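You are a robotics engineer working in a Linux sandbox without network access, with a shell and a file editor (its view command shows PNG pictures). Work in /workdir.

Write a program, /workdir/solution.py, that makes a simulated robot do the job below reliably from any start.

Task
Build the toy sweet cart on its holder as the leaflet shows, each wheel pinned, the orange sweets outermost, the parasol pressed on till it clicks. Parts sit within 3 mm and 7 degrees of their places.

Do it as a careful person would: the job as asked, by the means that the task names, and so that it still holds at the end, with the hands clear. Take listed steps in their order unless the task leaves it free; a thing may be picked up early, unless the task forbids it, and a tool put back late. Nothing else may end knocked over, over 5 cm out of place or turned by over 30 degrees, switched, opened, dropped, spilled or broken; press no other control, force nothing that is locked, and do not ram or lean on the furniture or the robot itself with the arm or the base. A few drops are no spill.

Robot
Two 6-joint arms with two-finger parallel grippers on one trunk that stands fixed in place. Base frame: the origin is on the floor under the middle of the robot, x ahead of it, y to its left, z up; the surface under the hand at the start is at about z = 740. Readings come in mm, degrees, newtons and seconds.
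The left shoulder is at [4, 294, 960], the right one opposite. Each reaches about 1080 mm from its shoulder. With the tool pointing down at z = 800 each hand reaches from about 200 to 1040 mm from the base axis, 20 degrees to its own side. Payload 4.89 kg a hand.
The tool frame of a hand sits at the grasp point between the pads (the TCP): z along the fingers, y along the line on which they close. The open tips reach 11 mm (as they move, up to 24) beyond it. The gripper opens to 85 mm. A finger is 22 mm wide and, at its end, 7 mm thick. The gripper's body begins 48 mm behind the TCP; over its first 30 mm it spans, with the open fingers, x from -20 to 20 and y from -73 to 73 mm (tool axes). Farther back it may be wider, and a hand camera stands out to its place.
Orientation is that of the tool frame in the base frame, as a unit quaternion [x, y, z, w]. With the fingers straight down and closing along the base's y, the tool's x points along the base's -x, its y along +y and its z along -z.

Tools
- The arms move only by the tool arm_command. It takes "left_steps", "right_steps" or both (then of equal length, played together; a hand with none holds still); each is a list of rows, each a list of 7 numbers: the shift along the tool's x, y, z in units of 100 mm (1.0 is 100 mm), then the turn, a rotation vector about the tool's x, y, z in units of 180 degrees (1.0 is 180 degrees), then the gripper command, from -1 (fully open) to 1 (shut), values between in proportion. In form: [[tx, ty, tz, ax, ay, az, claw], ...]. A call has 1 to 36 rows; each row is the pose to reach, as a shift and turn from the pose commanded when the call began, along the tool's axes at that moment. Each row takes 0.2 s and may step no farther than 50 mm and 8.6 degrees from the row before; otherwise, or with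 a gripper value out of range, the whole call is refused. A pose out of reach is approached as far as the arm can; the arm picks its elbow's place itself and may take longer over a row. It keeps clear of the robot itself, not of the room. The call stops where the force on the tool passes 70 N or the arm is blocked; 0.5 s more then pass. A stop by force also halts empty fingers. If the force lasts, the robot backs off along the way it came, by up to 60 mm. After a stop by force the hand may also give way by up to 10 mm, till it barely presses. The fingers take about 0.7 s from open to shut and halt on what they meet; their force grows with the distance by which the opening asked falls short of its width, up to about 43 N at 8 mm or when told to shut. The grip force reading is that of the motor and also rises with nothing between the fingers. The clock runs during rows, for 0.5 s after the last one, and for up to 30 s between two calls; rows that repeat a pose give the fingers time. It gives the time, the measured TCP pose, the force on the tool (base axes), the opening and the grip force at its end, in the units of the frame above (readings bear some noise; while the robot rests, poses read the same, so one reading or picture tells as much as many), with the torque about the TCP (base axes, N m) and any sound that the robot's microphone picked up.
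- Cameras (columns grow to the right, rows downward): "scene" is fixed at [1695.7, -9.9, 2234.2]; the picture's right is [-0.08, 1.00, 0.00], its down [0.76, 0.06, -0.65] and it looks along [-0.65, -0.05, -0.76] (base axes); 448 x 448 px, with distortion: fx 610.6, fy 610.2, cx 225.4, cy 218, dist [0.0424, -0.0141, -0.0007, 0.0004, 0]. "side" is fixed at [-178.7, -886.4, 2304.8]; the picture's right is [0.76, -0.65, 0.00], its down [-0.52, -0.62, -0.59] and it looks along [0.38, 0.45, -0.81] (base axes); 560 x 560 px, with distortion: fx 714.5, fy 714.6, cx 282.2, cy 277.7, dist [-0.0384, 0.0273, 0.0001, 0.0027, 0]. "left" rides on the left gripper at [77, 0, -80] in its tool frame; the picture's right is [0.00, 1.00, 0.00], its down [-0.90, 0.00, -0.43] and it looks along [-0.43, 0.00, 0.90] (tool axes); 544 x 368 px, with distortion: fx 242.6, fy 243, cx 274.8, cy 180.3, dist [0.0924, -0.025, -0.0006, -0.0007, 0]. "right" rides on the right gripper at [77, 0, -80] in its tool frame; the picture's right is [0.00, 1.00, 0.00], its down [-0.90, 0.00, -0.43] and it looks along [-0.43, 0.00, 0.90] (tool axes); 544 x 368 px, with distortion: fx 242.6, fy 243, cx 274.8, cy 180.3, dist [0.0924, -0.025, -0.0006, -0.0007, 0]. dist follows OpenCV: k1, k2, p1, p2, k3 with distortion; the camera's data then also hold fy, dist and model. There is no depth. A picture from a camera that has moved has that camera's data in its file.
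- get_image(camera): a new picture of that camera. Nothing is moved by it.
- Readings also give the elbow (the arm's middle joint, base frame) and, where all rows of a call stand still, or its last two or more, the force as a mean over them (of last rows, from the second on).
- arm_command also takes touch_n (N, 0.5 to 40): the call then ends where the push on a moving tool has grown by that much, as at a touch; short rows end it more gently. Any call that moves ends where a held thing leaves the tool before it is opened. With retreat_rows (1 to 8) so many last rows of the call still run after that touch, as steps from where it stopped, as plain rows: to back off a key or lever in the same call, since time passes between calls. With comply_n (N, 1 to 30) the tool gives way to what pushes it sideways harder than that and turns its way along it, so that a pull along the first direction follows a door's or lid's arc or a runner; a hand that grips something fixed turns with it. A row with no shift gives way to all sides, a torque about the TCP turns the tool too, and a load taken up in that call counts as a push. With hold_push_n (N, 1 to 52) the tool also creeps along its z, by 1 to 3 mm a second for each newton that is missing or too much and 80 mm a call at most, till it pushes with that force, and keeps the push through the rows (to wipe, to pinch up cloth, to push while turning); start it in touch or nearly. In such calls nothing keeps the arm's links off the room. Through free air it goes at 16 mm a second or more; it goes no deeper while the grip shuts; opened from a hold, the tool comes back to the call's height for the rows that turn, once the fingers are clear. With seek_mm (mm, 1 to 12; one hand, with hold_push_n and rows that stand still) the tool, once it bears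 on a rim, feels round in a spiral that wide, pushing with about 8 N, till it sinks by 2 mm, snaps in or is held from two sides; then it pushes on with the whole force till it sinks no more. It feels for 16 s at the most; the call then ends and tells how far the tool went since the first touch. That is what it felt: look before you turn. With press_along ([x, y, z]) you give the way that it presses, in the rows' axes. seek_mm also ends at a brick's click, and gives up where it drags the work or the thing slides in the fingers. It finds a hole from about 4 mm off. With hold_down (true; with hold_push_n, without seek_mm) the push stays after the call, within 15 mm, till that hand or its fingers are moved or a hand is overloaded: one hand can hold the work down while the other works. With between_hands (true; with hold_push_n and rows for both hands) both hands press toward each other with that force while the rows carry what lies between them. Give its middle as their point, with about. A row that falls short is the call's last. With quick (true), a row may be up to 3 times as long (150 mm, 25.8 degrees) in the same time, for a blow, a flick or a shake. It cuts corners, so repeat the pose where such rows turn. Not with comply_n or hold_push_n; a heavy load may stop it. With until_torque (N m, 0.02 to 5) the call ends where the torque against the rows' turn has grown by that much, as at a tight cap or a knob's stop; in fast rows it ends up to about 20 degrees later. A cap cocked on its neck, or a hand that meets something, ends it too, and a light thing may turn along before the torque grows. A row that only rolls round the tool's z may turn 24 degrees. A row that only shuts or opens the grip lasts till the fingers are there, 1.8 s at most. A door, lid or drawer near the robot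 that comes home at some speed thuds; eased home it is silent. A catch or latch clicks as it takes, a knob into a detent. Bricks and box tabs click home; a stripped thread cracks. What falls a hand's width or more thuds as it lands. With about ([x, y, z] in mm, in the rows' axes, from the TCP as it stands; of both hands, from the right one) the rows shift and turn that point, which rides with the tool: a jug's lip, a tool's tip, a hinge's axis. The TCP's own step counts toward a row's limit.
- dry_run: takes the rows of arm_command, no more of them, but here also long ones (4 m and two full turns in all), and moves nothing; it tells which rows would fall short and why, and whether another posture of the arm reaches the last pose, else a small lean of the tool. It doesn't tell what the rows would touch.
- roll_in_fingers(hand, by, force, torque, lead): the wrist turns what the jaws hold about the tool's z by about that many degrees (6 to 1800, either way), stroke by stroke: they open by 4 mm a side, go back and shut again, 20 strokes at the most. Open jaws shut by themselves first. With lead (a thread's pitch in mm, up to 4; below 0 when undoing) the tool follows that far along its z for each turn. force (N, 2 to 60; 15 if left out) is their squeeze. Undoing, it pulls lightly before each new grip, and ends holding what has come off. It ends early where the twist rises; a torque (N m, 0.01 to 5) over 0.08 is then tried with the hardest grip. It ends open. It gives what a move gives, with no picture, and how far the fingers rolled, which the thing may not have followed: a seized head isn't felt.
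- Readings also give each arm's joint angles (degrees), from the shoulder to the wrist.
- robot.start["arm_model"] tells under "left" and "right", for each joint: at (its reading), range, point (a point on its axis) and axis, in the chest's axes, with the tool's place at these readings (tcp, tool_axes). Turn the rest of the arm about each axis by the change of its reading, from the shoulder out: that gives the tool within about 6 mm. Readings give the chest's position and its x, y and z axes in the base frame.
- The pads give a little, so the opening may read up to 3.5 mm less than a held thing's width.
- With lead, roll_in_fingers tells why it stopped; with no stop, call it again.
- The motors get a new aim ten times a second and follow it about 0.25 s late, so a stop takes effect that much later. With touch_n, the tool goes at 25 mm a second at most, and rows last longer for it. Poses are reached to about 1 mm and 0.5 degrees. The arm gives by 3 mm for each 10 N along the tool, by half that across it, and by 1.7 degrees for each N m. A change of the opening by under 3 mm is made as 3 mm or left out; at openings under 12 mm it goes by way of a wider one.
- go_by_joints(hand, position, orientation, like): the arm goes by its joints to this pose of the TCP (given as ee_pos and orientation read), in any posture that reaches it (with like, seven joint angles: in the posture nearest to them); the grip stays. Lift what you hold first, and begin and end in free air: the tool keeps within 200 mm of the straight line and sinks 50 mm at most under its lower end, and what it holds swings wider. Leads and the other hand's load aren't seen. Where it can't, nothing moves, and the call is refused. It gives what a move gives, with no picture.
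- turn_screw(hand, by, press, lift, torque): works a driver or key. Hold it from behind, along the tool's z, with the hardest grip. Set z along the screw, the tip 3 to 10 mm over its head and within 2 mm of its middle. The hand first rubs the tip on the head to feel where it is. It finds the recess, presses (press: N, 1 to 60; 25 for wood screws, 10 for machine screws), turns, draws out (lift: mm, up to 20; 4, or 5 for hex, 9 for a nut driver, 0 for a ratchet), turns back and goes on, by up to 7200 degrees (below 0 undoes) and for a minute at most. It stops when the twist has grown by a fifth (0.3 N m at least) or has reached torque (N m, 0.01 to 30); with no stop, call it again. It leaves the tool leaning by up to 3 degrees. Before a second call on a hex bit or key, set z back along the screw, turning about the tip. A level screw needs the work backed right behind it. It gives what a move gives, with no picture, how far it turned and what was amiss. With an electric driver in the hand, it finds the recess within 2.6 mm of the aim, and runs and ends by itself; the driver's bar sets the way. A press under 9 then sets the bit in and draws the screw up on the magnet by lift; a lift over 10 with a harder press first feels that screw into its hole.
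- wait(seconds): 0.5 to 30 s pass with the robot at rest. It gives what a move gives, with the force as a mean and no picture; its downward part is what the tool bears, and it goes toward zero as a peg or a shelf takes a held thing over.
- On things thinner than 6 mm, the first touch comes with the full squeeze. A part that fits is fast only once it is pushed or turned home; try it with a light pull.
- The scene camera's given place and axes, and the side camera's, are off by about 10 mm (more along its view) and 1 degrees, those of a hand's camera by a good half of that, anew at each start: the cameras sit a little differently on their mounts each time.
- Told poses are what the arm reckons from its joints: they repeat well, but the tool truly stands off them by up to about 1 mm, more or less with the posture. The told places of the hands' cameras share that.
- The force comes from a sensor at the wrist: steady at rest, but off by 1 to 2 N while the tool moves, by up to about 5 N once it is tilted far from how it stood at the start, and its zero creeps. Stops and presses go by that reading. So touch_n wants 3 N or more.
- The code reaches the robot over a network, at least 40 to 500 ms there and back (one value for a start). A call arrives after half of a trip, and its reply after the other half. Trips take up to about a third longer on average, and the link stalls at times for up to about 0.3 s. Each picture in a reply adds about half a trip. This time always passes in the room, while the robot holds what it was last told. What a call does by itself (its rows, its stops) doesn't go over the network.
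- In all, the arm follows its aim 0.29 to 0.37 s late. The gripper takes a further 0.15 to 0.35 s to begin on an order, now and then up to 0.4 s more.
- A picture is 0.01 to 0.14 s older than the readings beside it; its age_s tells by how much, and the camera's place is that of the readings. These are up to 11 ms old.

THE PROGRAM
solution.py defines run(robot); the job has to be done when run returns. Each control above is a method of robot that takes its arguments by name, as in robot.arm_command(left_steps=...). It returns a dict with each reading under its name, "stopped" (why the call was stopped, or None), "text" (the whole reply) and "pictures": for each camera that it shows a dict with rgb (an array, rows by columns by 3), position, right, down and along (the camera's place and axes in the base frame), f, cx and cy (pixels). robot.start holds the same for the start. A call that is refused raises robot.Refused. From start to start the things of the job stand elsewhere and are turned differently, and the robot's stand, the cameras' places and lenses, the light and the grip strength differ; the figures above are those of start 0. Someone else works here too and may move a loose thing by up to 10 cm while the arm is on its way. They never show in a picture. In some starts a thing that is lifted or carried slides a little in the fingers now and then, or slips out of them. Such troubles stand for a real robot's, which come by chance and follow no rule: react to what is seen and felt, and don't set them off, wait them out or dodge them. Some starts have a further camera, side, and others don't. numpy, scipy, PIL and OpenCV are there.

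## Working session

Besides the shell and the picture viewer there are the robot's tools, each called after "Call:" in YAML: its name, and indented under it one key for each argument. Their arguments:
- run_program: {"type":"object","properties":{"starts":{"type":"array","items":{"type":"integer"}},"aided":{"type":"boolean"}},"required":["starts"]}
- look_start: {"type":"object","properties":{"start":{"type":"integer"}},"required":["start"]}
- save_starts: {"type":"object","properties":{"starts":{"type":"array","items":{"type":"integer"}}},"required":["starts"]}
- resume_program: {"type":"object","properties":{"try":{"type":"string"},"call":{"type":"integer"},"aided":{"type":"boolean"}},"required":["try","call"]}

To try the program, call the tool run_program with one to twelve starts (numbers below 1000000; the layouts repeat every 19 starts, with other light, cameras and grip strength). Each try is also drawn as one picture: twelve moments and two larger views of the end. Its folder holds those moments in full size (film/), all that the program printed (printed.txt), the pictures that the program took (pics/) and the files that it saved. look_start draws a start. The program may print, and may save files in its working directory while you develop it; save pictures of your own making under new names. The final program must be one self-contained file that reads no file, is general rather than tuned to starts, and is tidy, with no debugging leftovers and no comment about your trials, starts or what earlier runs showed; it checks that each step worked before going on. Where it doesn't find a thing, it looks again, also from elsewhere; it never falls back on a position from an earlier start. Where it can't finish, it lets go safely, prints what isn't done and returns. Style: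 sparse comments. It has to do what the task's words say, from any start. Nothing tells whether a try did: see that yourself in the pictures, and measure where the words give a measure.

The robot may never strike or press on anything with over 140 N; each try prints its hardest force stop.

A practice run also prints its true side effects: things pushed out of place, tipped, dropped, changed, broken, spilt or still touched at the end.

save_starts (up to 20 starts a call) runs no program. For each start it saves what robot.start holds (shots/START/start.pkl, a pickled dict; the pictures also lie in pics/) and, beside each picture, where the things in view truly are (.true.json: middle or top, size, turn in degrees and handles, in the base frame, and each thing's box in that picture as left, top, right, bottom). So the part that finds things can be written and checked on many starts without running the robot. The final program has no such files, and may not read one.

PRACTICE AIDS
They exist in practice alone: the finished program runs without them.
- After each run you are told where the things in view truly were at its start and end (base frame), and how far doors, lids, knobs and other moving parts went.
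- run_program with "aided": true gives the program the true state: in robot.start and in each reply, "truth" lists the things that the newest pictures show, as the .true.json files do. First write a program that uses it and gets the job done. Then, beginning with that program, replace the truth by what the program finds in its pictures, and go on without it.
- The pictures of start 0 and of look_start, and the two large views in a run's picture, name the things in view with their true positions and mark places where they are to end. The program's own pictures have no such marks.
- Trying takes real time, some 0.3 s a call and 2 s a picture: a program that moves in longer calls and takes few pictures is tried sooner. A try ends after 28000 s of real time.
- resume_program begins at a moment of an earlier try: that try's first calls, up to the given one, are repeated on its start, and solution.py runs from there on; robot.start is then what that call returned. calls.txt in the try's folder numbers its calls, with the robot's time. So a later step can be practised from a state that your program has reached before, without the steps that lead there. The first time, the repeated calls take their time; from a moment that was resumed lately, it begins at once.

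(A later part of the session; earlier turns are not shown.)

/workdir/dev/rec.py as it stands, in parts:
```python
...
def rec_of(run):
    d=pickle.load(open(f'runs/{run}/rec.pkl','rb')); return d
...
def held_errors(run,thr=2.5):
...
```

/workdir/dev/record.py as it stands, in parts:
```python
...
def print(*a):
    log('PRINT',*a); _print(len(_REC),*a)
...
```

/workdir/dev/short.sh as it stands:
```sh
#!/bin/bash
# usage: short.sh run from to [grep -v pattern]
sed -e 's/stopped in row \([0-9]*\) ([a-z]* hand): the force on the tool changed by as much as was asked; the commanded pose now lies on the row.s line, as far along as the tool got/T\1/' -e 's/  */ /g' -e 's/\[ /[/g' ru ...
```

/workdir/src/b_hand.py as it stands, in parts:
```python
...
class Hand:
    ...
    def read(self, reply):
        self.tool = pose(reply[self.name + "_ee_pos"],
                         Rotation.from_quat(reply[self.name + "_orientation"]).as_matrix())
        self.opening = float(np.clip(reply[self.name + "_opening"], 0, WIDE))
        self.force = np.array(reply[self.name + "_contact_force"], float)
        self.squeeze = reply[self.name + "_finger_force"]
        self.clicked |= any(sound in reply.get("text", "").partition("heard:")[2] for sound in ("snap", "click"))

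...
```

Call:
run_program:
  starts: [21,36,22,23,24,26,30,32]
  aided: true

```text
start 21: the program ran to its end; ended at 914 s after 482 calls; force stops 0; side effects: none; picture: runs/010_start21/film.png
truly, at the start (base frame, mm): cart wheel middle [461.0, 112.0, 768.0], turned -154.0 degrees; brass linchpin middle [521.0, 104.0, 746.0], turned 2.0 degrees; cart wheel middle [436.0, 368.0, 768.0], turned -13.0 degrees; brass linchpin middle [431.0, 281.0, 746.0], turned 136.0 degrees; cart wheel middle [452.0, -34.0, 768.0], turned 52.0 degrees; brass linchpin middle [519.0, -46.0, 746.0], turned -108.0 degrees; cart wheel middle [605.0, -256.0, 768.0], turned -45.0 degrees; brass linchpin middle [789.0, -160.0, 746.0], turned 23.0 degrees; long cart board middle [719.0, 319.0, 765.0], turned -89.0 degrees; long cart board middle [513.0, 517.0, 756.0], turned 125.0 degrees; short cart board middle [837.0, 246.0, 756.0], turned 109.0 degrees; short cart board middle [823.0, 306.0, 756.0], turned 6.0 degrees; orange plaster sweet middle [812.0, -3.0, 761.0], turned -61.0 degrees; white plaster sweet middle [743.0, 132.0, 761.0], turned -118.0 degrees; white plaster sweet middle [637.0, -59.0, 761.0], turned -59.0 degrees; orange plaster sweet middle [441.0, -148.0, 761.0], turned -36.0 degrees
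truly, at the end (base frame, mm): cart wheel middle [566.0, 146.0, 794.0], turned 90.0 degrees; brass linchpin middle [682.0, 165.0, 803.0], turned -29.0 degrees; cart wheel middle [682.0, 146.0, 794.0], turned 90.0 degrees; brass linchpin middle [566.0, 165.0, 803.0], turned 1.0 degrees; cart wheel middle [566.0, 13.0, 794.0], turned 90.0 degrees; brass linchpin middle [566.0, -5.0, 803.0], turned -178.0 degrees; cart wheel middle [682.0, 13.0, 794.0], turned 90.0 degrees; brass linchpin middle [681.0, -5.0, 803.0], turned 176.0 degrees; long cart board middle [623.0, 117.0, 828.0], turned 0.0 degrees; long cart board middle [623.0, 43.0, 828.0], turned 0.0 degrees; short cart board middle [716.0, 79.0, 828.0], turned 90.0 degrees; short cart board middle [531.0, 81.0, 828.0], turned -90.0 degrees; orange plaster sweet middle [688.0, 80.0, 833.0], turned 134.0 degrees; white plaster sweet middle [653.0, 80.0, 833.0], turned -149.0 degrees; white plaster sweet middle [594.0, 80.0, 833.0], turned -2.0 degrees; orange plaster sweet middle [559.0, 80.0, 833.0], turned 170.0 degrees
87 SLID wheel [0.43 0.33 0.04 0.07 6.63 0.13]
real 1158 cpu 51

start 36: the program ran to its end; ended at 894 s after 478 calls; force stops 0; side effects: none; picture: runs/010_start36/film.png
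truly, at the start (base frame, mm): cart wheel middle [788.0, 339.0, 768.0], turned -159.0 degrees; brass linchpin middle [502.0, -41.0, 746.0], turned -95.0 degrees; cart wheel middle [757.0, 158.0, 768.0], turned -135.0 degrees; brass linchpin middle [504.0, 124.0, 746.0], turned 45.0 degrees; cart wheel middle [426.0, -72.0, 768.0], turned -114.0 degrees; brass linchpin middle [566.0, -121.0, 746.0], turned 109.0 degrees; cart wheel middle [694.0, -181.0, 768.0], turned 110.0 degrees; brass linchpin middle [452.0, 106.0, 746.0], turned 147.0 degrees; long cart board middle [598.0, 180.0, 756.0], turned 9.0 degrees; long cart board middle [615.0, 302.0, 765.0], turned -84.0 degrees; short cart board middle [385.0, 88.0, 756.0], turned 49.0 degrees; short cart board middle [502.0, 429.0, 756.0], turned 116.0 degrees; orange plaster sweet middle [396.0, -140.0, 761.0], turned -135.0 degrees; white plaster sweet middle [602.0, -170.0, 761.0], turned -150.0 degrees; white plaster sweet middle [761.0, 5.0, 761.0], turned 100.0 degrees; orange plaster sweet middle [397.0, -239.0, 761.0], turned -172.0 degrees
truly, at the end (base frame, mm): cart wheel middle [517.0, 96.0, 794.0], turned -90.0 degrees; brass linchpin middle [517.0, -56.0, 803.0], turned 180.0 degrees; cart wheel middle [633.0, 96.0, 794.0], turned -90.0 degrees; brass linchpin middle [516.0, 115.0, 803.0], turned 8.0 degrees; cart wheel middle [518.0, -37.0, 794.0], turned -90.0 degrees; brass linchpin middle [633.0, 115.0, 803.0], turned 3.0 degrees; cart wheel middle [633.0, -36.0, 794.0], turned 90.0 degrees; brass linchpin middle [633.0, -55.0, 803.0], turned -171.0 degrees; long cart board middle [574.0, 67.0, 828.0], turned 0.0 degrees; long cart board middle [576.0, -7.0, 828.0], turned -180.0 degrees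; short cart board middle [483.0, 29.0, 828.0], turned -90.0 degrees; short cart board middle [667.0, 31.0, 828.0], turned -90.0 degrees; orange plaster sweet middle [510.0, 29.0, 833.0], turned 90.0 degrees; white plaster sweet middle [545.0, 30.0, 833.0], turned 122.0 degrees; white plaster sweet middle [606.0, 30.0, 833.0], turned 179.0 degrees; orange plaster sweet middle [639.0, 30.0, 833.0], turned -142.0 degrees
207 SLID pin [-3.08  0.12  0.01 -0.01  2.    0.08]
real 1119 cpu 55

start 22: the program ran to its end; ended at 971 s after 518 calls; force stops 0; side effects: none; picture: runs/010_start22/film.png
truly, at the start (base frame, mm): cart wheel middle [528.0, 251.0, 768.0], turned 35.0 degrees; brass linchpin middle [586.0, 237.0, 746.0], turned -109.0 degrees; cart wheel middle [664.0, 222.0, 768.0], turned 161.0 degrees; brass linchpin middle [649.0, 470.0, 746.0], turned -144.0 degrees; cart wheel middle [565.0, -20.0, 768.0], turned 13.0 degrees; brass linchpin middle [754.0, 170.0, 746.0], turned 80.0 degrees; cart wheel middle [572.0, 174.0, 768.0], turned -176.0 degrees; brass linchpin middle [763.0, -94.0, 746.0], turned -121.0 degrees; long cart board middle [816.0, 149.0, 756.0], turned -98.0 degrees; long cart board middle [900.0, 333.0, 756.0], turned 97.0 degrees; short cart board middle [536.0, 320.0, 756.0], turned 38.0 degrees; short cart board middle [753.0, 479.0, 756.0], turned 71.0 degrees; orange plaster sweet middle [728.0, -305.0, 761.0], turned -127.0 degrees; white plaster sweet middle [614.0, -350.0, 761.0], turned 124.0 degrees; white plaster sweet middle [549.0, 52.0, 761.0], turned 92.0 degrees; orange plaster sweet middle [920.0, 90.0, 761.0], turned 121.0 degrees
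truly, at the end (base frame, mm): cart wheel middle [784.0, 147.0, 794.0], turned 90.0 degrees; brass linchpin middle [668.0, -6.0, 803.0], turned 171.0 degrees; cart wheel middle [784.0, 14.0, 794.0], turned -90.0 degrees; brass linchpin middle [784.0, 165.0, 803.0], turned -7.0 degrees; cart wheel middle [668.0, 13.0, 794.0], turned -90.0 degrees; brass linchpin middle [668.0, 165.0, 803.0], turned -27.0 degrees; cart wheel middle [668.0, 146.0, 794.0], turned -90.0 degrees; brass linchpin middle [784.0, -5.0, 803.0], turned 171.0 degrees; long cart board middle [816.0, 149.0, 756.0], turned -98.0 degrees; long cart board middle [900.0, 333.0, 756.0], turned 97.0 degrees; short cart board middle [633.0, 80.0, 828.0], turned 90.0 degrees; short cart board middle [818.0, 81.0, 828.0], turned 91.0 degrees; orange plaster sweet middle [662.0, 80.0, 833.0], turned -38.0 degrees; white plaster sweet middle [756.0, 80.0, 833.0], turned -116.0 degrees; white plaster sweet middle [696.0, 80.0, 833.0], turned 53.0 degrees; orange plaster sweet middle [790.0, 81.0, 833.0], turned -78.0 degrees
85 SLID pin [-3.23 -0.55 -0.02  0.06  1.57  0.16]
165 SLID wheel [ 0.61 -0.01  0.05  0.03  7.08  0.15]
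349 The short board: it doesn't go in.
400 The short board: it doesn't go in.
518 The long board: no free way.
518 The long board: no free way.
518 The long board: no free way.
518 The long board: no free way.
518 The long board: no free way.
518 The long board: no free way.
518 The long board: no free way.
518 The long board: no free way.
518 The long board: no free way.
518 The long board: no free way.
518 The long board: no free way.
518 The long board: no free way.
518 The long board: no free way.
518 The long board: no free way.
518 The long board: no free way.
518 The long board: no free way.
518 The long board: no free way.
518 The long board: no free way.
518 The long board: no free way.
518 Stopped: too many things went wrong
518 Traceback (most recent call last):
  File "solution.py", line 1861, in run
    try: _run(_Proxy(robot))
         ~~~~^^^^^^^^^^^^^^^
  File "solution.py", line 1824, in run
    job.park(hand)
    ~~~~~~~~^^^^^^
  File "solution.py", line 1412, in park
    self.travel(hand, shift(350, 580 * hand.side, 1090) @ DOWNWARD)
    ~~~~~~~~~~~^^^^^^^^^^^^^^^^^^^^^^^^^^^^^^^^^^^^^^^^^^^^^^^^^^^^
  File "solution.py", line 1423, in travel
    raise Trouble("no free way")
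<run_path>.Trouble: no free way

real 1314 cpu 102

start 23: the program ran to its end; ended at 1058 s after 526 calls; force stops 0; side effects: none; picture: runs/010_start23/film.png
truly, at the start (base frame, mm): cart wheel middle [551.0, 171.0, 751.0], turned 102.0 degrees; brass linchpin middle [568.0, 288.0, 746.0], turned -179.0 degrees; cart wheel middle [474.0, -9.0, 768.0], turned 48.0 degrees; brass linchpin middle [574.0, -154.0, 746.0], turned -102.0 degrees; cart wheel middle [433.0, -307.0, 768.0], turned -169.0 degrees; brass linchpin middle [586.0, -408.0, 746.0], turned 8.0 degrees; cart wheel middle [645.0, -253.0, 768.0], turned 52.0 degrees; brass linchpin middle [476.0, -205.0, 746.0], turned 95.0 degrees; long cart board middle [628.0, 37.0, 756.0], turned -49.0 degrees; long cart board middle [677.0, 370.0, 756.0], turned 31.0 degrees; short cart board middle [854.0, 177.0, 756.0], turned -27.0 degrees; short cart board middle [809.0, 40.0, 756.0], turned 177.0 degrees; orange plaster sweet middle [766.0, -244.0, 761.0], turned 24.0 degrees; white plaster sweet middle [699.0, -322.0, 761.0], turned 144.0 degrees; white plaster sweet middle [805.0, -62.0, 761.0], turned 24.0 degrees; orange plaster sweet middle [495.0, -101.0, 761.0], turned 89.0 degrees
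truly, at the end (base frame, mm): cart wheel middle [684.0, -4.0, 794.0], turned 90.0 degrees; brass linchpin middle [568.0, 15.0, 803.0], turned 1.0 degrees; cart wheel middle [568.0, -4.0, 794.0], turned -90.0 degrees; brass linchpin middle [683.0, 15.0, 803.0], turned 25.0 degrees; cart wheel middle [568.0, -138.0, 794.0], turned 90.0 degrees; brass linchpin middle [568.0, -156.0, 803.0], turned 179.0 degrees; cart wheel middle [684.0, -137.0, 794.0], turned 90.0 degrees; brass linchpin middle [684.0, -156.0, 803.0], turned -178.0 degrees; long cart board middle [626.0, -107.0, 828.0], turned -180.0 degrees; long cart board middle [625.0, -33.0, 828.0], turned 0.0 degrees; short cart board middle [534.0, -71.0, 828.0], turned -90.0 degrees; short cart board middle [718.0, -70.0, 828.0], turned 90.0 degrees; orange plaster sweet middle [689.0, -71.0, 833.0], turned 102.0 degrees; white plaster sweet middle [596.0, -70.0, 833.0], turned 117.0 degrees; white plaster sweet middle [657.0, -70.0, 833.0], turned -171.0 degrees; orange plaster sweet middle [562.0, -71.0, 833.0], turned 92.0 degrees
220 The pin: it isn't in the fingers.
525 Stopped: no way to fit a pole
526 Not done: the pole at [0. 0.] on the cart.
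526 Not done: the parasol at [0. 0.] on the cart.
real 1289 cpu 87

start 24: the program ran to its end; ended at 943 s after 518 calls; force stops 0; side effects: none; picture: runs/010_start24/film.png
truly, at the start (base frame, mm): cart wheel middle [499.0, 72.0, 768.0], turned -17.0 degrees; brass linchpin middle [772.0, -94.0, 746.0], turned 75.0 degrees; cart wheel middle [379.0, -121.0, 768.0], turned 30.0 degrees; brass linchpin middle [428.0, 355.0, 746.0], turned -170.0 degrees; cart wheel middle [570.0, -239.0, 768.0], turned -15.0 degrees; brass linchpin middle [502.0, -199.0, 746.0], turned 148.0 degrees; cart wheel middle [396.0, -430.0, 768.0], turned 39.0 degrees; brass linchpin middle [613.0, -287.0, 746.0], turned 173.0 degrees; long cart board middle [629.0, 25.0, 756.0], turned 22.0 degrees; long cart board middle [537.0, 214.0, 756.0], turned -75.0 degrees; short cart board middle [402.0, -4.0, 756.0], turned -162.0 degrees; short cart board middle [717.0, -142.0, 756.0], turned -147.0 degrees; orange plaster sweet middle [466.0, -100.0, 761.0], turned 16.0 degrees; white plaster sweet middle [589.0, -171.0, 761.0], turned -113.0 degrees; white plaster sweet middle [739.0, -213.0, 761.0], turned 78.0 degrees; orange plaster sweet middle [700.0, -75.0, 761.0], turned 159.0 degrees
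truly, at the end (base frame, mm): cart wheel middle [633.0, -3.0, 794.0], turned -90.0 degrees; brass linchpin middle [633.0, 16.0, 803.0], turned -10.0 degrees; cart wheel middle [516.0, -4.0, 794.0], turned 90.0 degrees; brass linchpin middle [516.0, 15.0, 803.0], turned -5.0 degrees; cart wheel middle [517.0, -137.0, 794.0], turned -90.0 degrees; brass linchpin middle [517.0, -156.0, 803.0], turned -172.0 degrees; cart wheel middle [633.0, -137.0, 794.0], turned -90.0 degrees; brass linchpin middle [633.0, -155.0, 803.0], turned 178.0 degrees; long cart board middle [574.0, -33.0, 828.0], turned 0.0 degrees; long cart board middle [574.0, -107.0, 828.0], turned 0.0 degrees; short cart board middle [483.0, -70.0, 828.0], turned -90.0 degrees; short cart board middle [666.0, -69.0, 828.0], turned 90.0 degrees; orange plaster sweet middle [510.0, -70.0, 833.0], turned -155.0 degrees; white plaster sweet middle [544.0, -70.0, 833.0], turned -7.0 degrees; white plaster sweet middle [604.0, -70.0, 833.0], turned 32.0 degrees; orange plaster sweet middle [638.0, -70.0, 833.0], turned -127.0 degrees
174 The pin: no free way.
real 1190 cpu 53

start 26: the program ran to its end; ended at 1185 s after 600 calls; force stops 0; side effects: none; picture: runs/010_start26/film.png
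truly, at the start (base frame, mm): cart wheel middle [458.0, -112.0, 768.0], turned -15.0 degrees; brass linchpin middle [699.0, 55.0, 746.0], turned 40.0 degrees; cart wheel middle [833.0, 312.0, 768.0], turned -146.0 degrees; brass linchpin middle [442.0, 183.0, 746.0], turned -44.0 degrees; cart wheel middle [464.0, 41.0, 768.0], turned 130.0 degrees; brass linchpin middle [617.0, -323.0, 746.0], turned 19.0 degrees; cart wheel middle [554.0, -164.0, 768.0], turned 44.0 degrees; brass linchpin middle [593.0, -370.0, 746.0], turned -44.0 degrees; long cart board middle [749.0, -11.0, 756.0], turned 81.0 degrees; long cart board middle [662.0, 407.0, 756.0], turned 42.0 degrees; short cart board middle [827.0, 222.0, 756.0], turned 180.0 degrees; short cart board middle [492.0, 349.0, 756.0], turned -69.0 degrees; orange plaster sweet middle [631.0, -177.0, 761.0], turned -104.0 degrees; white plaster sweet middle [716.0, -154.0, 761.0], turned 117.0 degrees; white plaster sweet middle [603.0, 118.0, 761.0], turned 16.0 degrees; orange plaster sweet middle [664.0, -330.0, 761.0], turned 134.0 degrees
truly, at the end (base frame, mm): cart wheel middle [567.0, -86.0, 794.0], turned 90.0 degrees; brass linchpin middle [685.0, 66.0, 803.0], turned 85.0 degrees; cart wheel middle [684.0, 46.0, 794.0], turned 89.0 degrees; brass linchpin middle [568.0, 66.0, 803.0], turned -2.0 degrees; cart wheel middle [568.0, 47.0, 794.0], turned 89.0 degrees; brass linchpin middle [567.0, -105.0, 803.0], turned -179.0 degrees; cart wheel middle [683.0, -87.0, 794.0], turned 90.0 degrees; brass linchpin middle [683.0, -106.0, 803.0], turned -169.0 degrees; long cart board middle [626.0, -57.0, 828.0], turned 180.0 degrees; long cart board middle [626.0, 17.0, 828.0], turned 180.0 degrees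; short cart board middle [718.0, -20.0, 828.0], turned 90.0 degrees; short cart board middle [534.0, -20.0, 828.0], turned -91.0 degrees; orange plaster sweet middle [690.0, -21.0, 833.0], turned -175.0 degrees; white plaster sweet middle [656.0, -20.0, 833.0], turned 155.0 degrees; white plaster sweet middle [597.0, -20.0, 833.0], turned -80.0 degrees; orange plaster sweet middle [562.0, -19.0, 833.0], turned 176.0 degrees
89 The pin: it isn't in the fingers.
105 The pin: it isn't in the fingers.
122 The pin: the hand was stopped.
138 The pin: it isn't in the fingers.
520 The long board: the hand was stopped.
real 1480 cpu 119

start 30: the program ran to its end; ended at 936 s after 490 calls; force stops 0; side effects: none; picture: runs/010_start30/film.png
truly, at the start (base frame, mm): cart wheel middle [464.0, 68.0, 768.0], turned 19.0 degrees; brass linchpin middle [483.0, -7.0, 746.0], turned -50.0 degrees; cart wheel middle [809.0, 293.0, 768.0], turned 125.0 degrees; brass linchpin middle [442.0, 303.0, 746.0], turned -4.0 degrees; cart wheel middle [463.0, -524.0, 768.0], turned -43.0 degrees; brass linchpin middle [718.0, -125.0, 746.0], turned -42.0 degrees; cart wheel middle [433.0, -213.0, 768.0], turned 23.0 degrees; brass linchpin middle [624.0, 112.0, 746.0], turned -1.0 degrees; long cart board middle [718.0, 171.0, 756.0], turned -161.0 degrees; long cart board middle [553.0, 382.0, 756.0], turned 128.0 degrees; short cart board middle [805.0, 47.0, 756.0], turned -172.0 degrees; short cart board middle [672.0, 99.0, 756.0], turned 69.0 degrees; orange plaster sweet middle [443.0, -313.0, 761.0], turned 155.0 degrees; white plaster sweet middle [688.0, -248.0, 761.0], turned -130.0 degrees; white plaster sweet middle [746.0, -28.0, 761.0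], turned -42.0 degrees; orange plaster sweet middle [812.0, -346.0, 761.0], turned 141.0 degrees
truly, at the end (base frame, mm): cart wheel middle [567.0, 46.0, 794.0], turned -90.0 degrees; brass linchpin middle [567.0, 65.0, 803.0], turned -1.0 degrees; cart wheel middle [683.0, 47.0, 794.0], turned -90.0 degrees; brass linchpin middle [683.0, 65.0, 803.0], turned 2.0 degrees; cart wheel middle [683.0, -86.0, 794.0], turned -90.0 degrees; brass linchpin middle [568.0, -106.0, 803.0], turned -176.0 degrees; cart wheel middle [568.0, -87.0, 794.0], turned -89.0 degrees; brass linchpin middle [683.0, -105.0, 803.0], turned -172.0 degrees; long cart board middle [626.0, -56.0, 828.0], turned -180.0 degrees; long cart board middle [625.0, 17.0, 828.0], turned 0.0 degrees; short cart board middle [718.0, -20.0, 828.0], turned 90.0 degrees; short cart board middle [533.0, -20.0, 828.0], turned 90.0 degrees; orange plaster sweet middle [561.0, -21.0, 833.0], turned 14.0 degrees; white plaster sweet middle [656.0, -20.0, 833.0], turned -79.0 degrees; white plaster sweet middle [595.0, -20.0, 833.0], turned 109.0 degrees; orange plaster sweet middle [689.0, -20.0, 833.0], turned 40.0 degrees
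real 1165 cpu 42

start 32: the program ran to its end; ended at 976 s after 493 calls; force stops 0; side effects: none; picture: runs/010_start32/film.png
truly, at the start (base frame, mm): cart wheel middle [387.0, 159.0, 768.0], turned -2.0 degrees; brass linchpin middle [403.0, 59.0, 746.0], turned -72.0 degrees; cart wheel middle [481.0, 339.0, 768.0], turned 128.0 degrees; brass linchpin middle [577.0, 25.0, 746.0], turned 57.0 degrees; cart wheel middle [397.0, -439.0, 768.0], turned -39.0 degrees; brass linchpin middle [732.0, -156.0, 746.0], turned -171.0 degrees; cart wheel middle [584.0, -242.0, 768.0], turned 5.0 degrees; brass linchpin middle [497.0, 53.0, 746.0], turned -40.0 degrees; long cart board middle [703.0, 218.0, 765.0], turned -88.0 degrees; long cart board middle [704.0, 62.0, 756.0], turned 14.0 degrees; short cart board middle [448.0, 23.0, 756.0], turned 108.0 degrees; short cart board middle [429.0, -163.0, 756.0], turned 74.0 degrees; orange plaster sweet middle [382.0, -98.0, 761.0], turned 133.0 degrees; white plaster sweet middle [699.0, -242.0, 761.0], turned 60.0 degrees; white plaster sweet middle [749.0, -55.0, 761.0], turned -31.0 degrees; orange plaster sweet middle [391.0, -260.0, 761.0], turned 68.0 degrees
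truly, at the end (base frame, mm): cart wheel middle [518.0, -4.0, 794.0], turned 90.0 degrees; brass linchpin middle [518.0, 15.0, 803.0], turned 2.0 degrees; cart wheel middle [634.0, -4.0, 794.0], turned -90.0 degrees; brass linchpin middle [634.0, -156.0, 803.0], turned 171.0 degrees; cart wheel middle [518.0, -137.0, 794.0], turned -90.0 degrees; brass linchpin middle [634.0, 15.0, 803.0], turned 12.0 degrees; cart wheel middle [634.0, -136.0, 794.0], turned -90.0 degrees; brass linchpin middle [518.0, -155.0, 803.0], turned 171.0 degrees; long cart board middle [576.0, -34.0, 828.0], turned 180.0 degrees; long cart board middle [576.0, -108.0, 828.0], turned 0.0 degrees; short cart board middle [484.0, -71.0, 828.0], turned -90.0 degrees; short cart board middle [668.0, -70.0, 828.0], turned 90.0 degrees; orange plaster sweet middle [511.0, -70.0, 833.0], turned -170.0 degrees; white plaster sweet middle [546.0, -70.0, 833.0], turned -28.0 degrees; white plaster sweet middle [607.0, -71.0, 833.0], turned 171.0 degrees; orange plaster sweet middle [639.0, -70.0, 833.0], turned 115.0 degrees
182 SLID pin [ 3.62  1.15  0.01  0.18 -5.49 -0.67]
real 1212 cpu 60
```

```bash
cd /workdir; export OMP_NUM_THREADS=1 OPENBLAS_NUM_THREADS=1; python3 - <<'E'
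exec(open('/workdir/dev/rec.py').read())
for s in (21,36,22,23,24,26,30,32): held_errors(f'010_start{s}',2.0)
S,R=rec_of('010_start22')
print([r for n,k,r in R if n=='get_image'][40]['truth'][:3])
E
dev/short.sh 010_start22 305 420 " chassis | slid " | cut -c1-150
```

```text
010_start21 87 wheel true-belief base [ 0.54 -0.28 -2.18] tool [-1.18  0.54  1.85] yaw 90.0
010_start21 111 wheel true-belief base [ 0.58 -2.09 -0.29] tool [-2.01  0.59 -0.62] yaw 90.0
010_start21 262 pin true-belief base [ 0.57 -1.28  2.05] tool [-2.27  0.58 -0.82] yaw -29.0
010_start21 264 pin true-belief base [ 1.55 -1.51  1.47] tool [-2.09  1.55 -0.25] yaw -29.0
010_start21 287 short board true-belief base [ 1.27 -1.02 -1.59] tool [-1.02  1.27  1.59] yaw 90.0
010_start21 289 short board true-belief base [ 1.14 -0.6  -1.91] tool [-0.6   1.14  1.9 ] yaw 90.0
010_start21 346 orange sweet true-belief base [ 0.13 -0.88  1.82] tool [ 0.76  0.87 -1.67] yaw 170.0
010_start21 402 long board true-belief base [ 2.75 -0.22 -0.16] tool [-2.75 -0.21  0.15] yaw 0.0
010_start21 404 long board true-belief base [2.52 0.1  0.04] tool [-2.52  0.1  -0.05] yaw 0.0
010_start36 207 pin true-belief base [ 1.2  -3.42  0.03] tool [-2.76  0.18 -2.34] yaw -163.0
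010_start22 85 pin true-belief base [ 0.4  -2.74 -0.72] tool [-2.64 -0.52 -0.97] yaw -163.0
010_start22 103 wheel true-belief base [ 0.36 -0.06  2.74] tool [ 1.1   0.36 -2.51] yaw -90.0
010_start22 105 wheel true-belief base [ 0.19 -0.13  3.05] tool [ 1.22  0.19 -2.8 ] yaw -90.0
010_start22 163 wheel true-belief base [-0.03  0.07 -2.07] tool [-0.94  0.03  1.84] yaw 90.0
010_start22 165 wheel true-belief base [-0.15  0.88 -2.23] tool [-1.66  0.15  1.72] yaw 90.0
010_start22 167 wheel true-belief base [ 0.13  1.96 -1.39] tool [-2.29 -0.16  0.73] yaw 91.0
010_start22 320 short board true-belief base [-0.15 -0.08 -4.65] tool [-0.11 -0.15  4.65] yaw 90.0
010_start22 322 short board true-belief base [ 0.35 -0.14 -4.4 ] tool [-0.14  0.37  4.4 ] yaw 90.0
010_start22 353 short board true-belief base [ 1.51 -0.21 -4.5 ] tool [-1.52 -0.21  4.5 ] yaw -180.0
010_start22 371 short board true-belief base [-0.1   0.13 -4.88] tool [-1.55 -0.08  4.63] yaw 90.0
010_start22 373 short board true-belief base [ 0.44  0.46 -4.1 ] tool [-0.99  0.5   4.  ] yaw 90.0
010_start22 404 short board true-belief base [ 0.2  -0.27 -4.02] tool [-1.62  0.2   3.69] yaw 90.0
010_start23 185 pin true-belief base [ 0.52 -0.63  1.85] tool [-1.07 -0.52 -1.63] yaw -179.0
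010_start23 242 pin true-belief base [ 1.42 -2.44  0.6 ] tool [ 1.73 -0.32  2.29] yaw 24.0
010_start26 244 pin true-belief base [-1.15 -1.79  0.85] tool [-1.93 -1.14  0.43] yaw 1.0
010_start26 246 pin true-belief base [-1.34 -1.78  1.02] tool [-2.03 -1.34  0.29] yaw 1.0
010_start26 265 pin true-belief base [-0.01 -1.5   2.21] tool [-0.19 -0.   -2.67] yaw -180.0
010_start26 267 pin true-belief base [-0.44 -1.63  1.11] tool [ 0.61  0.45 -1.88] yaw -179.0
010_start26 284 pin true-belief base [-0.33 -2.26  0.17] tool [2.12 0.33 0.79] yaw 0.0
010_start26 303 pin true-belief base [-0.15 -1.16  1.74] tool [-0.17  0.15 -2.08] yaw -169.0
010_start26 349 pin true-belief base [-1.21  0.65  2.39] tool [-0.94 -1.2  -2.3 ] yaw 85.0
010_start30 67 short board true-belief base [-0.17  0.15 -5.16] tool [-3.45 -0.15  3.85] yaw 180.0
010_start30 217 pin true-belief base [-0.72 -1.53  1.42] tool [-2.08 -0.72  0.07] yaw 1.0
010_start32 182 pin true-belief base [-3.66  2.55 -1.14] tool [ 1.43 -0.42  4.35] yaw -121.0
[{'name': 'cart wheel', 'centre': [528.0, 251.0, 768.0], 'size': [22.0, 56.0, 56.0], 'yaw': 35.0, 'tilt': 0, 'foot_top_z': [740.0, 796.0]}, {'name': 'brass linchpin', 'centre': [586.0, 237.0, 746.0], 'size': [12.0, 12.0, 32.0], 'yaw': -109.0, 'tilt': 90, 'foot_top_z': [740.0, 752.0]}, {'name': 'cart wheel', 'centre': [886.0, -99.0, 768.0], 'size': [22.0, 56.0, 56.0], 'yaw': -135.0, 'tilt': 2, 'foot_top_z': [739.0, 797.0]}]
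306 poke 1 0 True 0.21 [0.1 0.2 1.1] [-1.24 -0.82 -0.21 0.02 -0.07 0.07]
309 seated short board [0.28 -0.6 1.01 -0.14 0.19 -0.08] 0.85 69
309 MOVE short board left seat [28. 399. 16.] [92.04 -0.07 71.85] 0 0
314 take [0.27 -0.71 0.25 0.01 0.08 -0.34] 0.81 76
316 grip 9.2 24.0 [0.09 0.49 0.21 -0.2 0.11 -0.05] [-0.1 0.3 0.4]
320 load [1.09 -0.14 0.02 -0.12 0.11 0.01] 0.68 31
322 load [0.64 -0.14 0.03 -0.18 0.06 0.04] 0.64 31
322 line [1.61 -0.45 -0.35 0.11 0.01 0.14]
324 poke 0 0 True 4.56 [-0.2 -0.6 0.9] [0.14 -0.05 -4.56 0.22 -0.23 0.21]
326 poke 1 0 True 4.76 [0.8 0.2 0.8] [-0.66 0.04 -4.76 -0.11 0.26 -0.27]
328 poke -1 0 True 4.46 [0.5 0.4 1.1] [0.74 -0.15 -4.46 0.06 -0.06 0.05]
330 poke 2 0 True 10.16 [0.3 1. 0.6] [-1.26 0.33 -10.16 -0.02 0.02 0.05]
332 poke -2 0 True 4.76 [0.2 0.2 0.1] [1.24 0.25 -4.76 0.06 -0.06 0.05]
334 poke 0 1 True 4.46 [-0.1 -0.2 1.9] [-0.16 0.75 -4.46 -0.02 -0.15 0.05]
336 poke 0 -1 True 4.36 [0.9 0.3 0.5] [0.04 -0.35 -4.36 0.06 -0.06 0.05]
338 poke 3 0 True 10.66 [1.3 2.7 1.5] [-1.16 -0.08 -10.66 -0.27 0.42 -0.44]
340 poke -3 0 True 4.46 [0.1 -0.2 1.5] [1.14 0.05 -4.46 0.3 -0.31 0.05]
342 poke 1 1 True 4.76 [-0.4 0.6 1.3] [-0.66 0.54 -4.76 -0.19 0.18 0.21]
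344 poke -1 -1 True 4.56 [0. -0.2 1.2] [0.94 -0.35 -4.56 -0.11 -0.39 -0.11]
346 poke 1 -1 True 4.86 [1.2 -0.3 1.4] [-0.85 -1.16 -4.86 -0.11 0.26 -0.03]
348 poke -1 1 True 4.56 [-0.4 0.1 0.5] [1.24 0.45 -4.56 0.3 -0.15 0.05]
349 PRINT The short board: it doesn't go in.
353 load [0.96 -0.17 0. -0.16 0.17 -0.02] 0.69 31
358 down [1.43 0.89 0.18 -0.12 -0.01 -0.09] 0.83 77
358 MOVE short board right seat [21. -199. 16.] [92.04 -0.07 71.85] 20 20
365 take [0.79 0.64 0.04 -0.1 0.01 0.07] 0.64 86
367 grip 9.2 19.7 [-0.67 0.22 -0.69 -0.02 0.07 0.05] [1.4 -0.2 0.9]
371 load [-0.11 -0.27 0.01 -0.93 -0.1 0.54] 0.4 28
373 load [0.12 -0.22 0. -0.25 0.03 -0.09] 0.34 27
373 line [-1.81 -0.69 0.89 -0.5 0.34 -0.31]
375 poke 0 0 True 5.55 [-0.2 0.1 0.7] [1.75 -0.13 -5.27 -0.07 -0.1 0.24]
377 poke 1 0 True 5.55 [-0.7 -0.3 0.5] [0.71 -0.02 -5.65 0.25 -0.02 -0.19]
379 poke -1 0 True 8.75 [-0.7 -1.2 -1.1] [4.06 -0.04 -7.84 -0.12 0.14 0.07]
381 poke 2 0 True 5.45 [-0.4 0.1 0.6] [0.58 -0.22 -5.59 0.18 -0.36 0.21]
383 poke -2 0 True 6.75 [-1.2 -0.2 1.8] [3.85 1.07 -5.79 -0.36 0.72 0.03]
385 poke 0 1 True 5.35 [-0.4 0.1 0.2] [2.34 -0.23 -4.84 0.08 -0.68 -0.14]
387 poke 0 -1 True 5.45 [-0.7 0. 0.6] [1.71 -0.52 -5.18 0.24 -0.01 -0.11]
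389 poke 3 0 True 5.15 [-0.7 1.6 0.5] [-0.65 -0.02 -5.72 0.08 0.15 -0.14]
391 poke -3 0 True 7.55 [-1.5 0. 2.7] [4.5 1.46 -6.41 -0.25 0.55 0.29]
393 poke 1 1 True 4.95 [-0.9 0.1 1. ] [0.98 -0.62 -4.91 -0. -0.6 -0.15]
395 poke -1 -1 True 4.75 [-0.2 0.1 0.9] [2.13 -0.82 -4.28 0.06 0.14 -0.06]
397 poke 1 -1 True 4.65 [-0.4 0.4 0.9] [1.06 -1.02 -4.56 0.13 0.07 0.03]
399 poke -1 1 True 4.85 [-1.5 -0.1 0.1] [2.64 0.37 -4.21 -0.26 -0.18 -0.12]
400 PRINT The short board: it doesn't go in.
404 load [0.24 -0.28 0. -0.3 0.07 0.25] 0.46 29
409 down [-0.24 0.52 0.13 -0.01 0.22 -0.19] 0.71 81
409 MOVE short board right seat [120. -199. 16.] [92.04 -0.07 71.85] 20 20
415 take [-0.13 0.02 0.08 -0.01 0.12 0.03] 0.7 82
417 grip 9.2 24.0 [-0.09 -0.11 -0.04 -0.11 -0.14 0.03] [0.6 -0.6 -0.2]
```

```bash
cd /workdir; ls; ls src dev; wc -l src/*.py; ls runs 2>/dev/null | tail
```

```text
data
dev
ex
mont.py
pics
runs
shots
solution.py
src
start0
util.py
v
dev:
build.py
dims.py
draw.py
env.py
rec.py
record.py
replay.py
short.sh
survey0.py
t_cal.py
t_find.py
t_plan.py

src:
a_geometry.py
b_hand.py
c_sight.py
d_models.py
e_world.py
f_plan.py
g_job.py
  169 src/a_geometry.py
  224 src/b_hand.py
  231 src/c_sight.py
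  152 src/d_models.py
  147 src/e_world.py
  438 src/f_plan.py
  466 src/g_job.py
 1827 total
008_start9
009_start3
010_start21
010_start22
010_start23
010_start24
010_start26
010_start30
010_start32
010_start36
```

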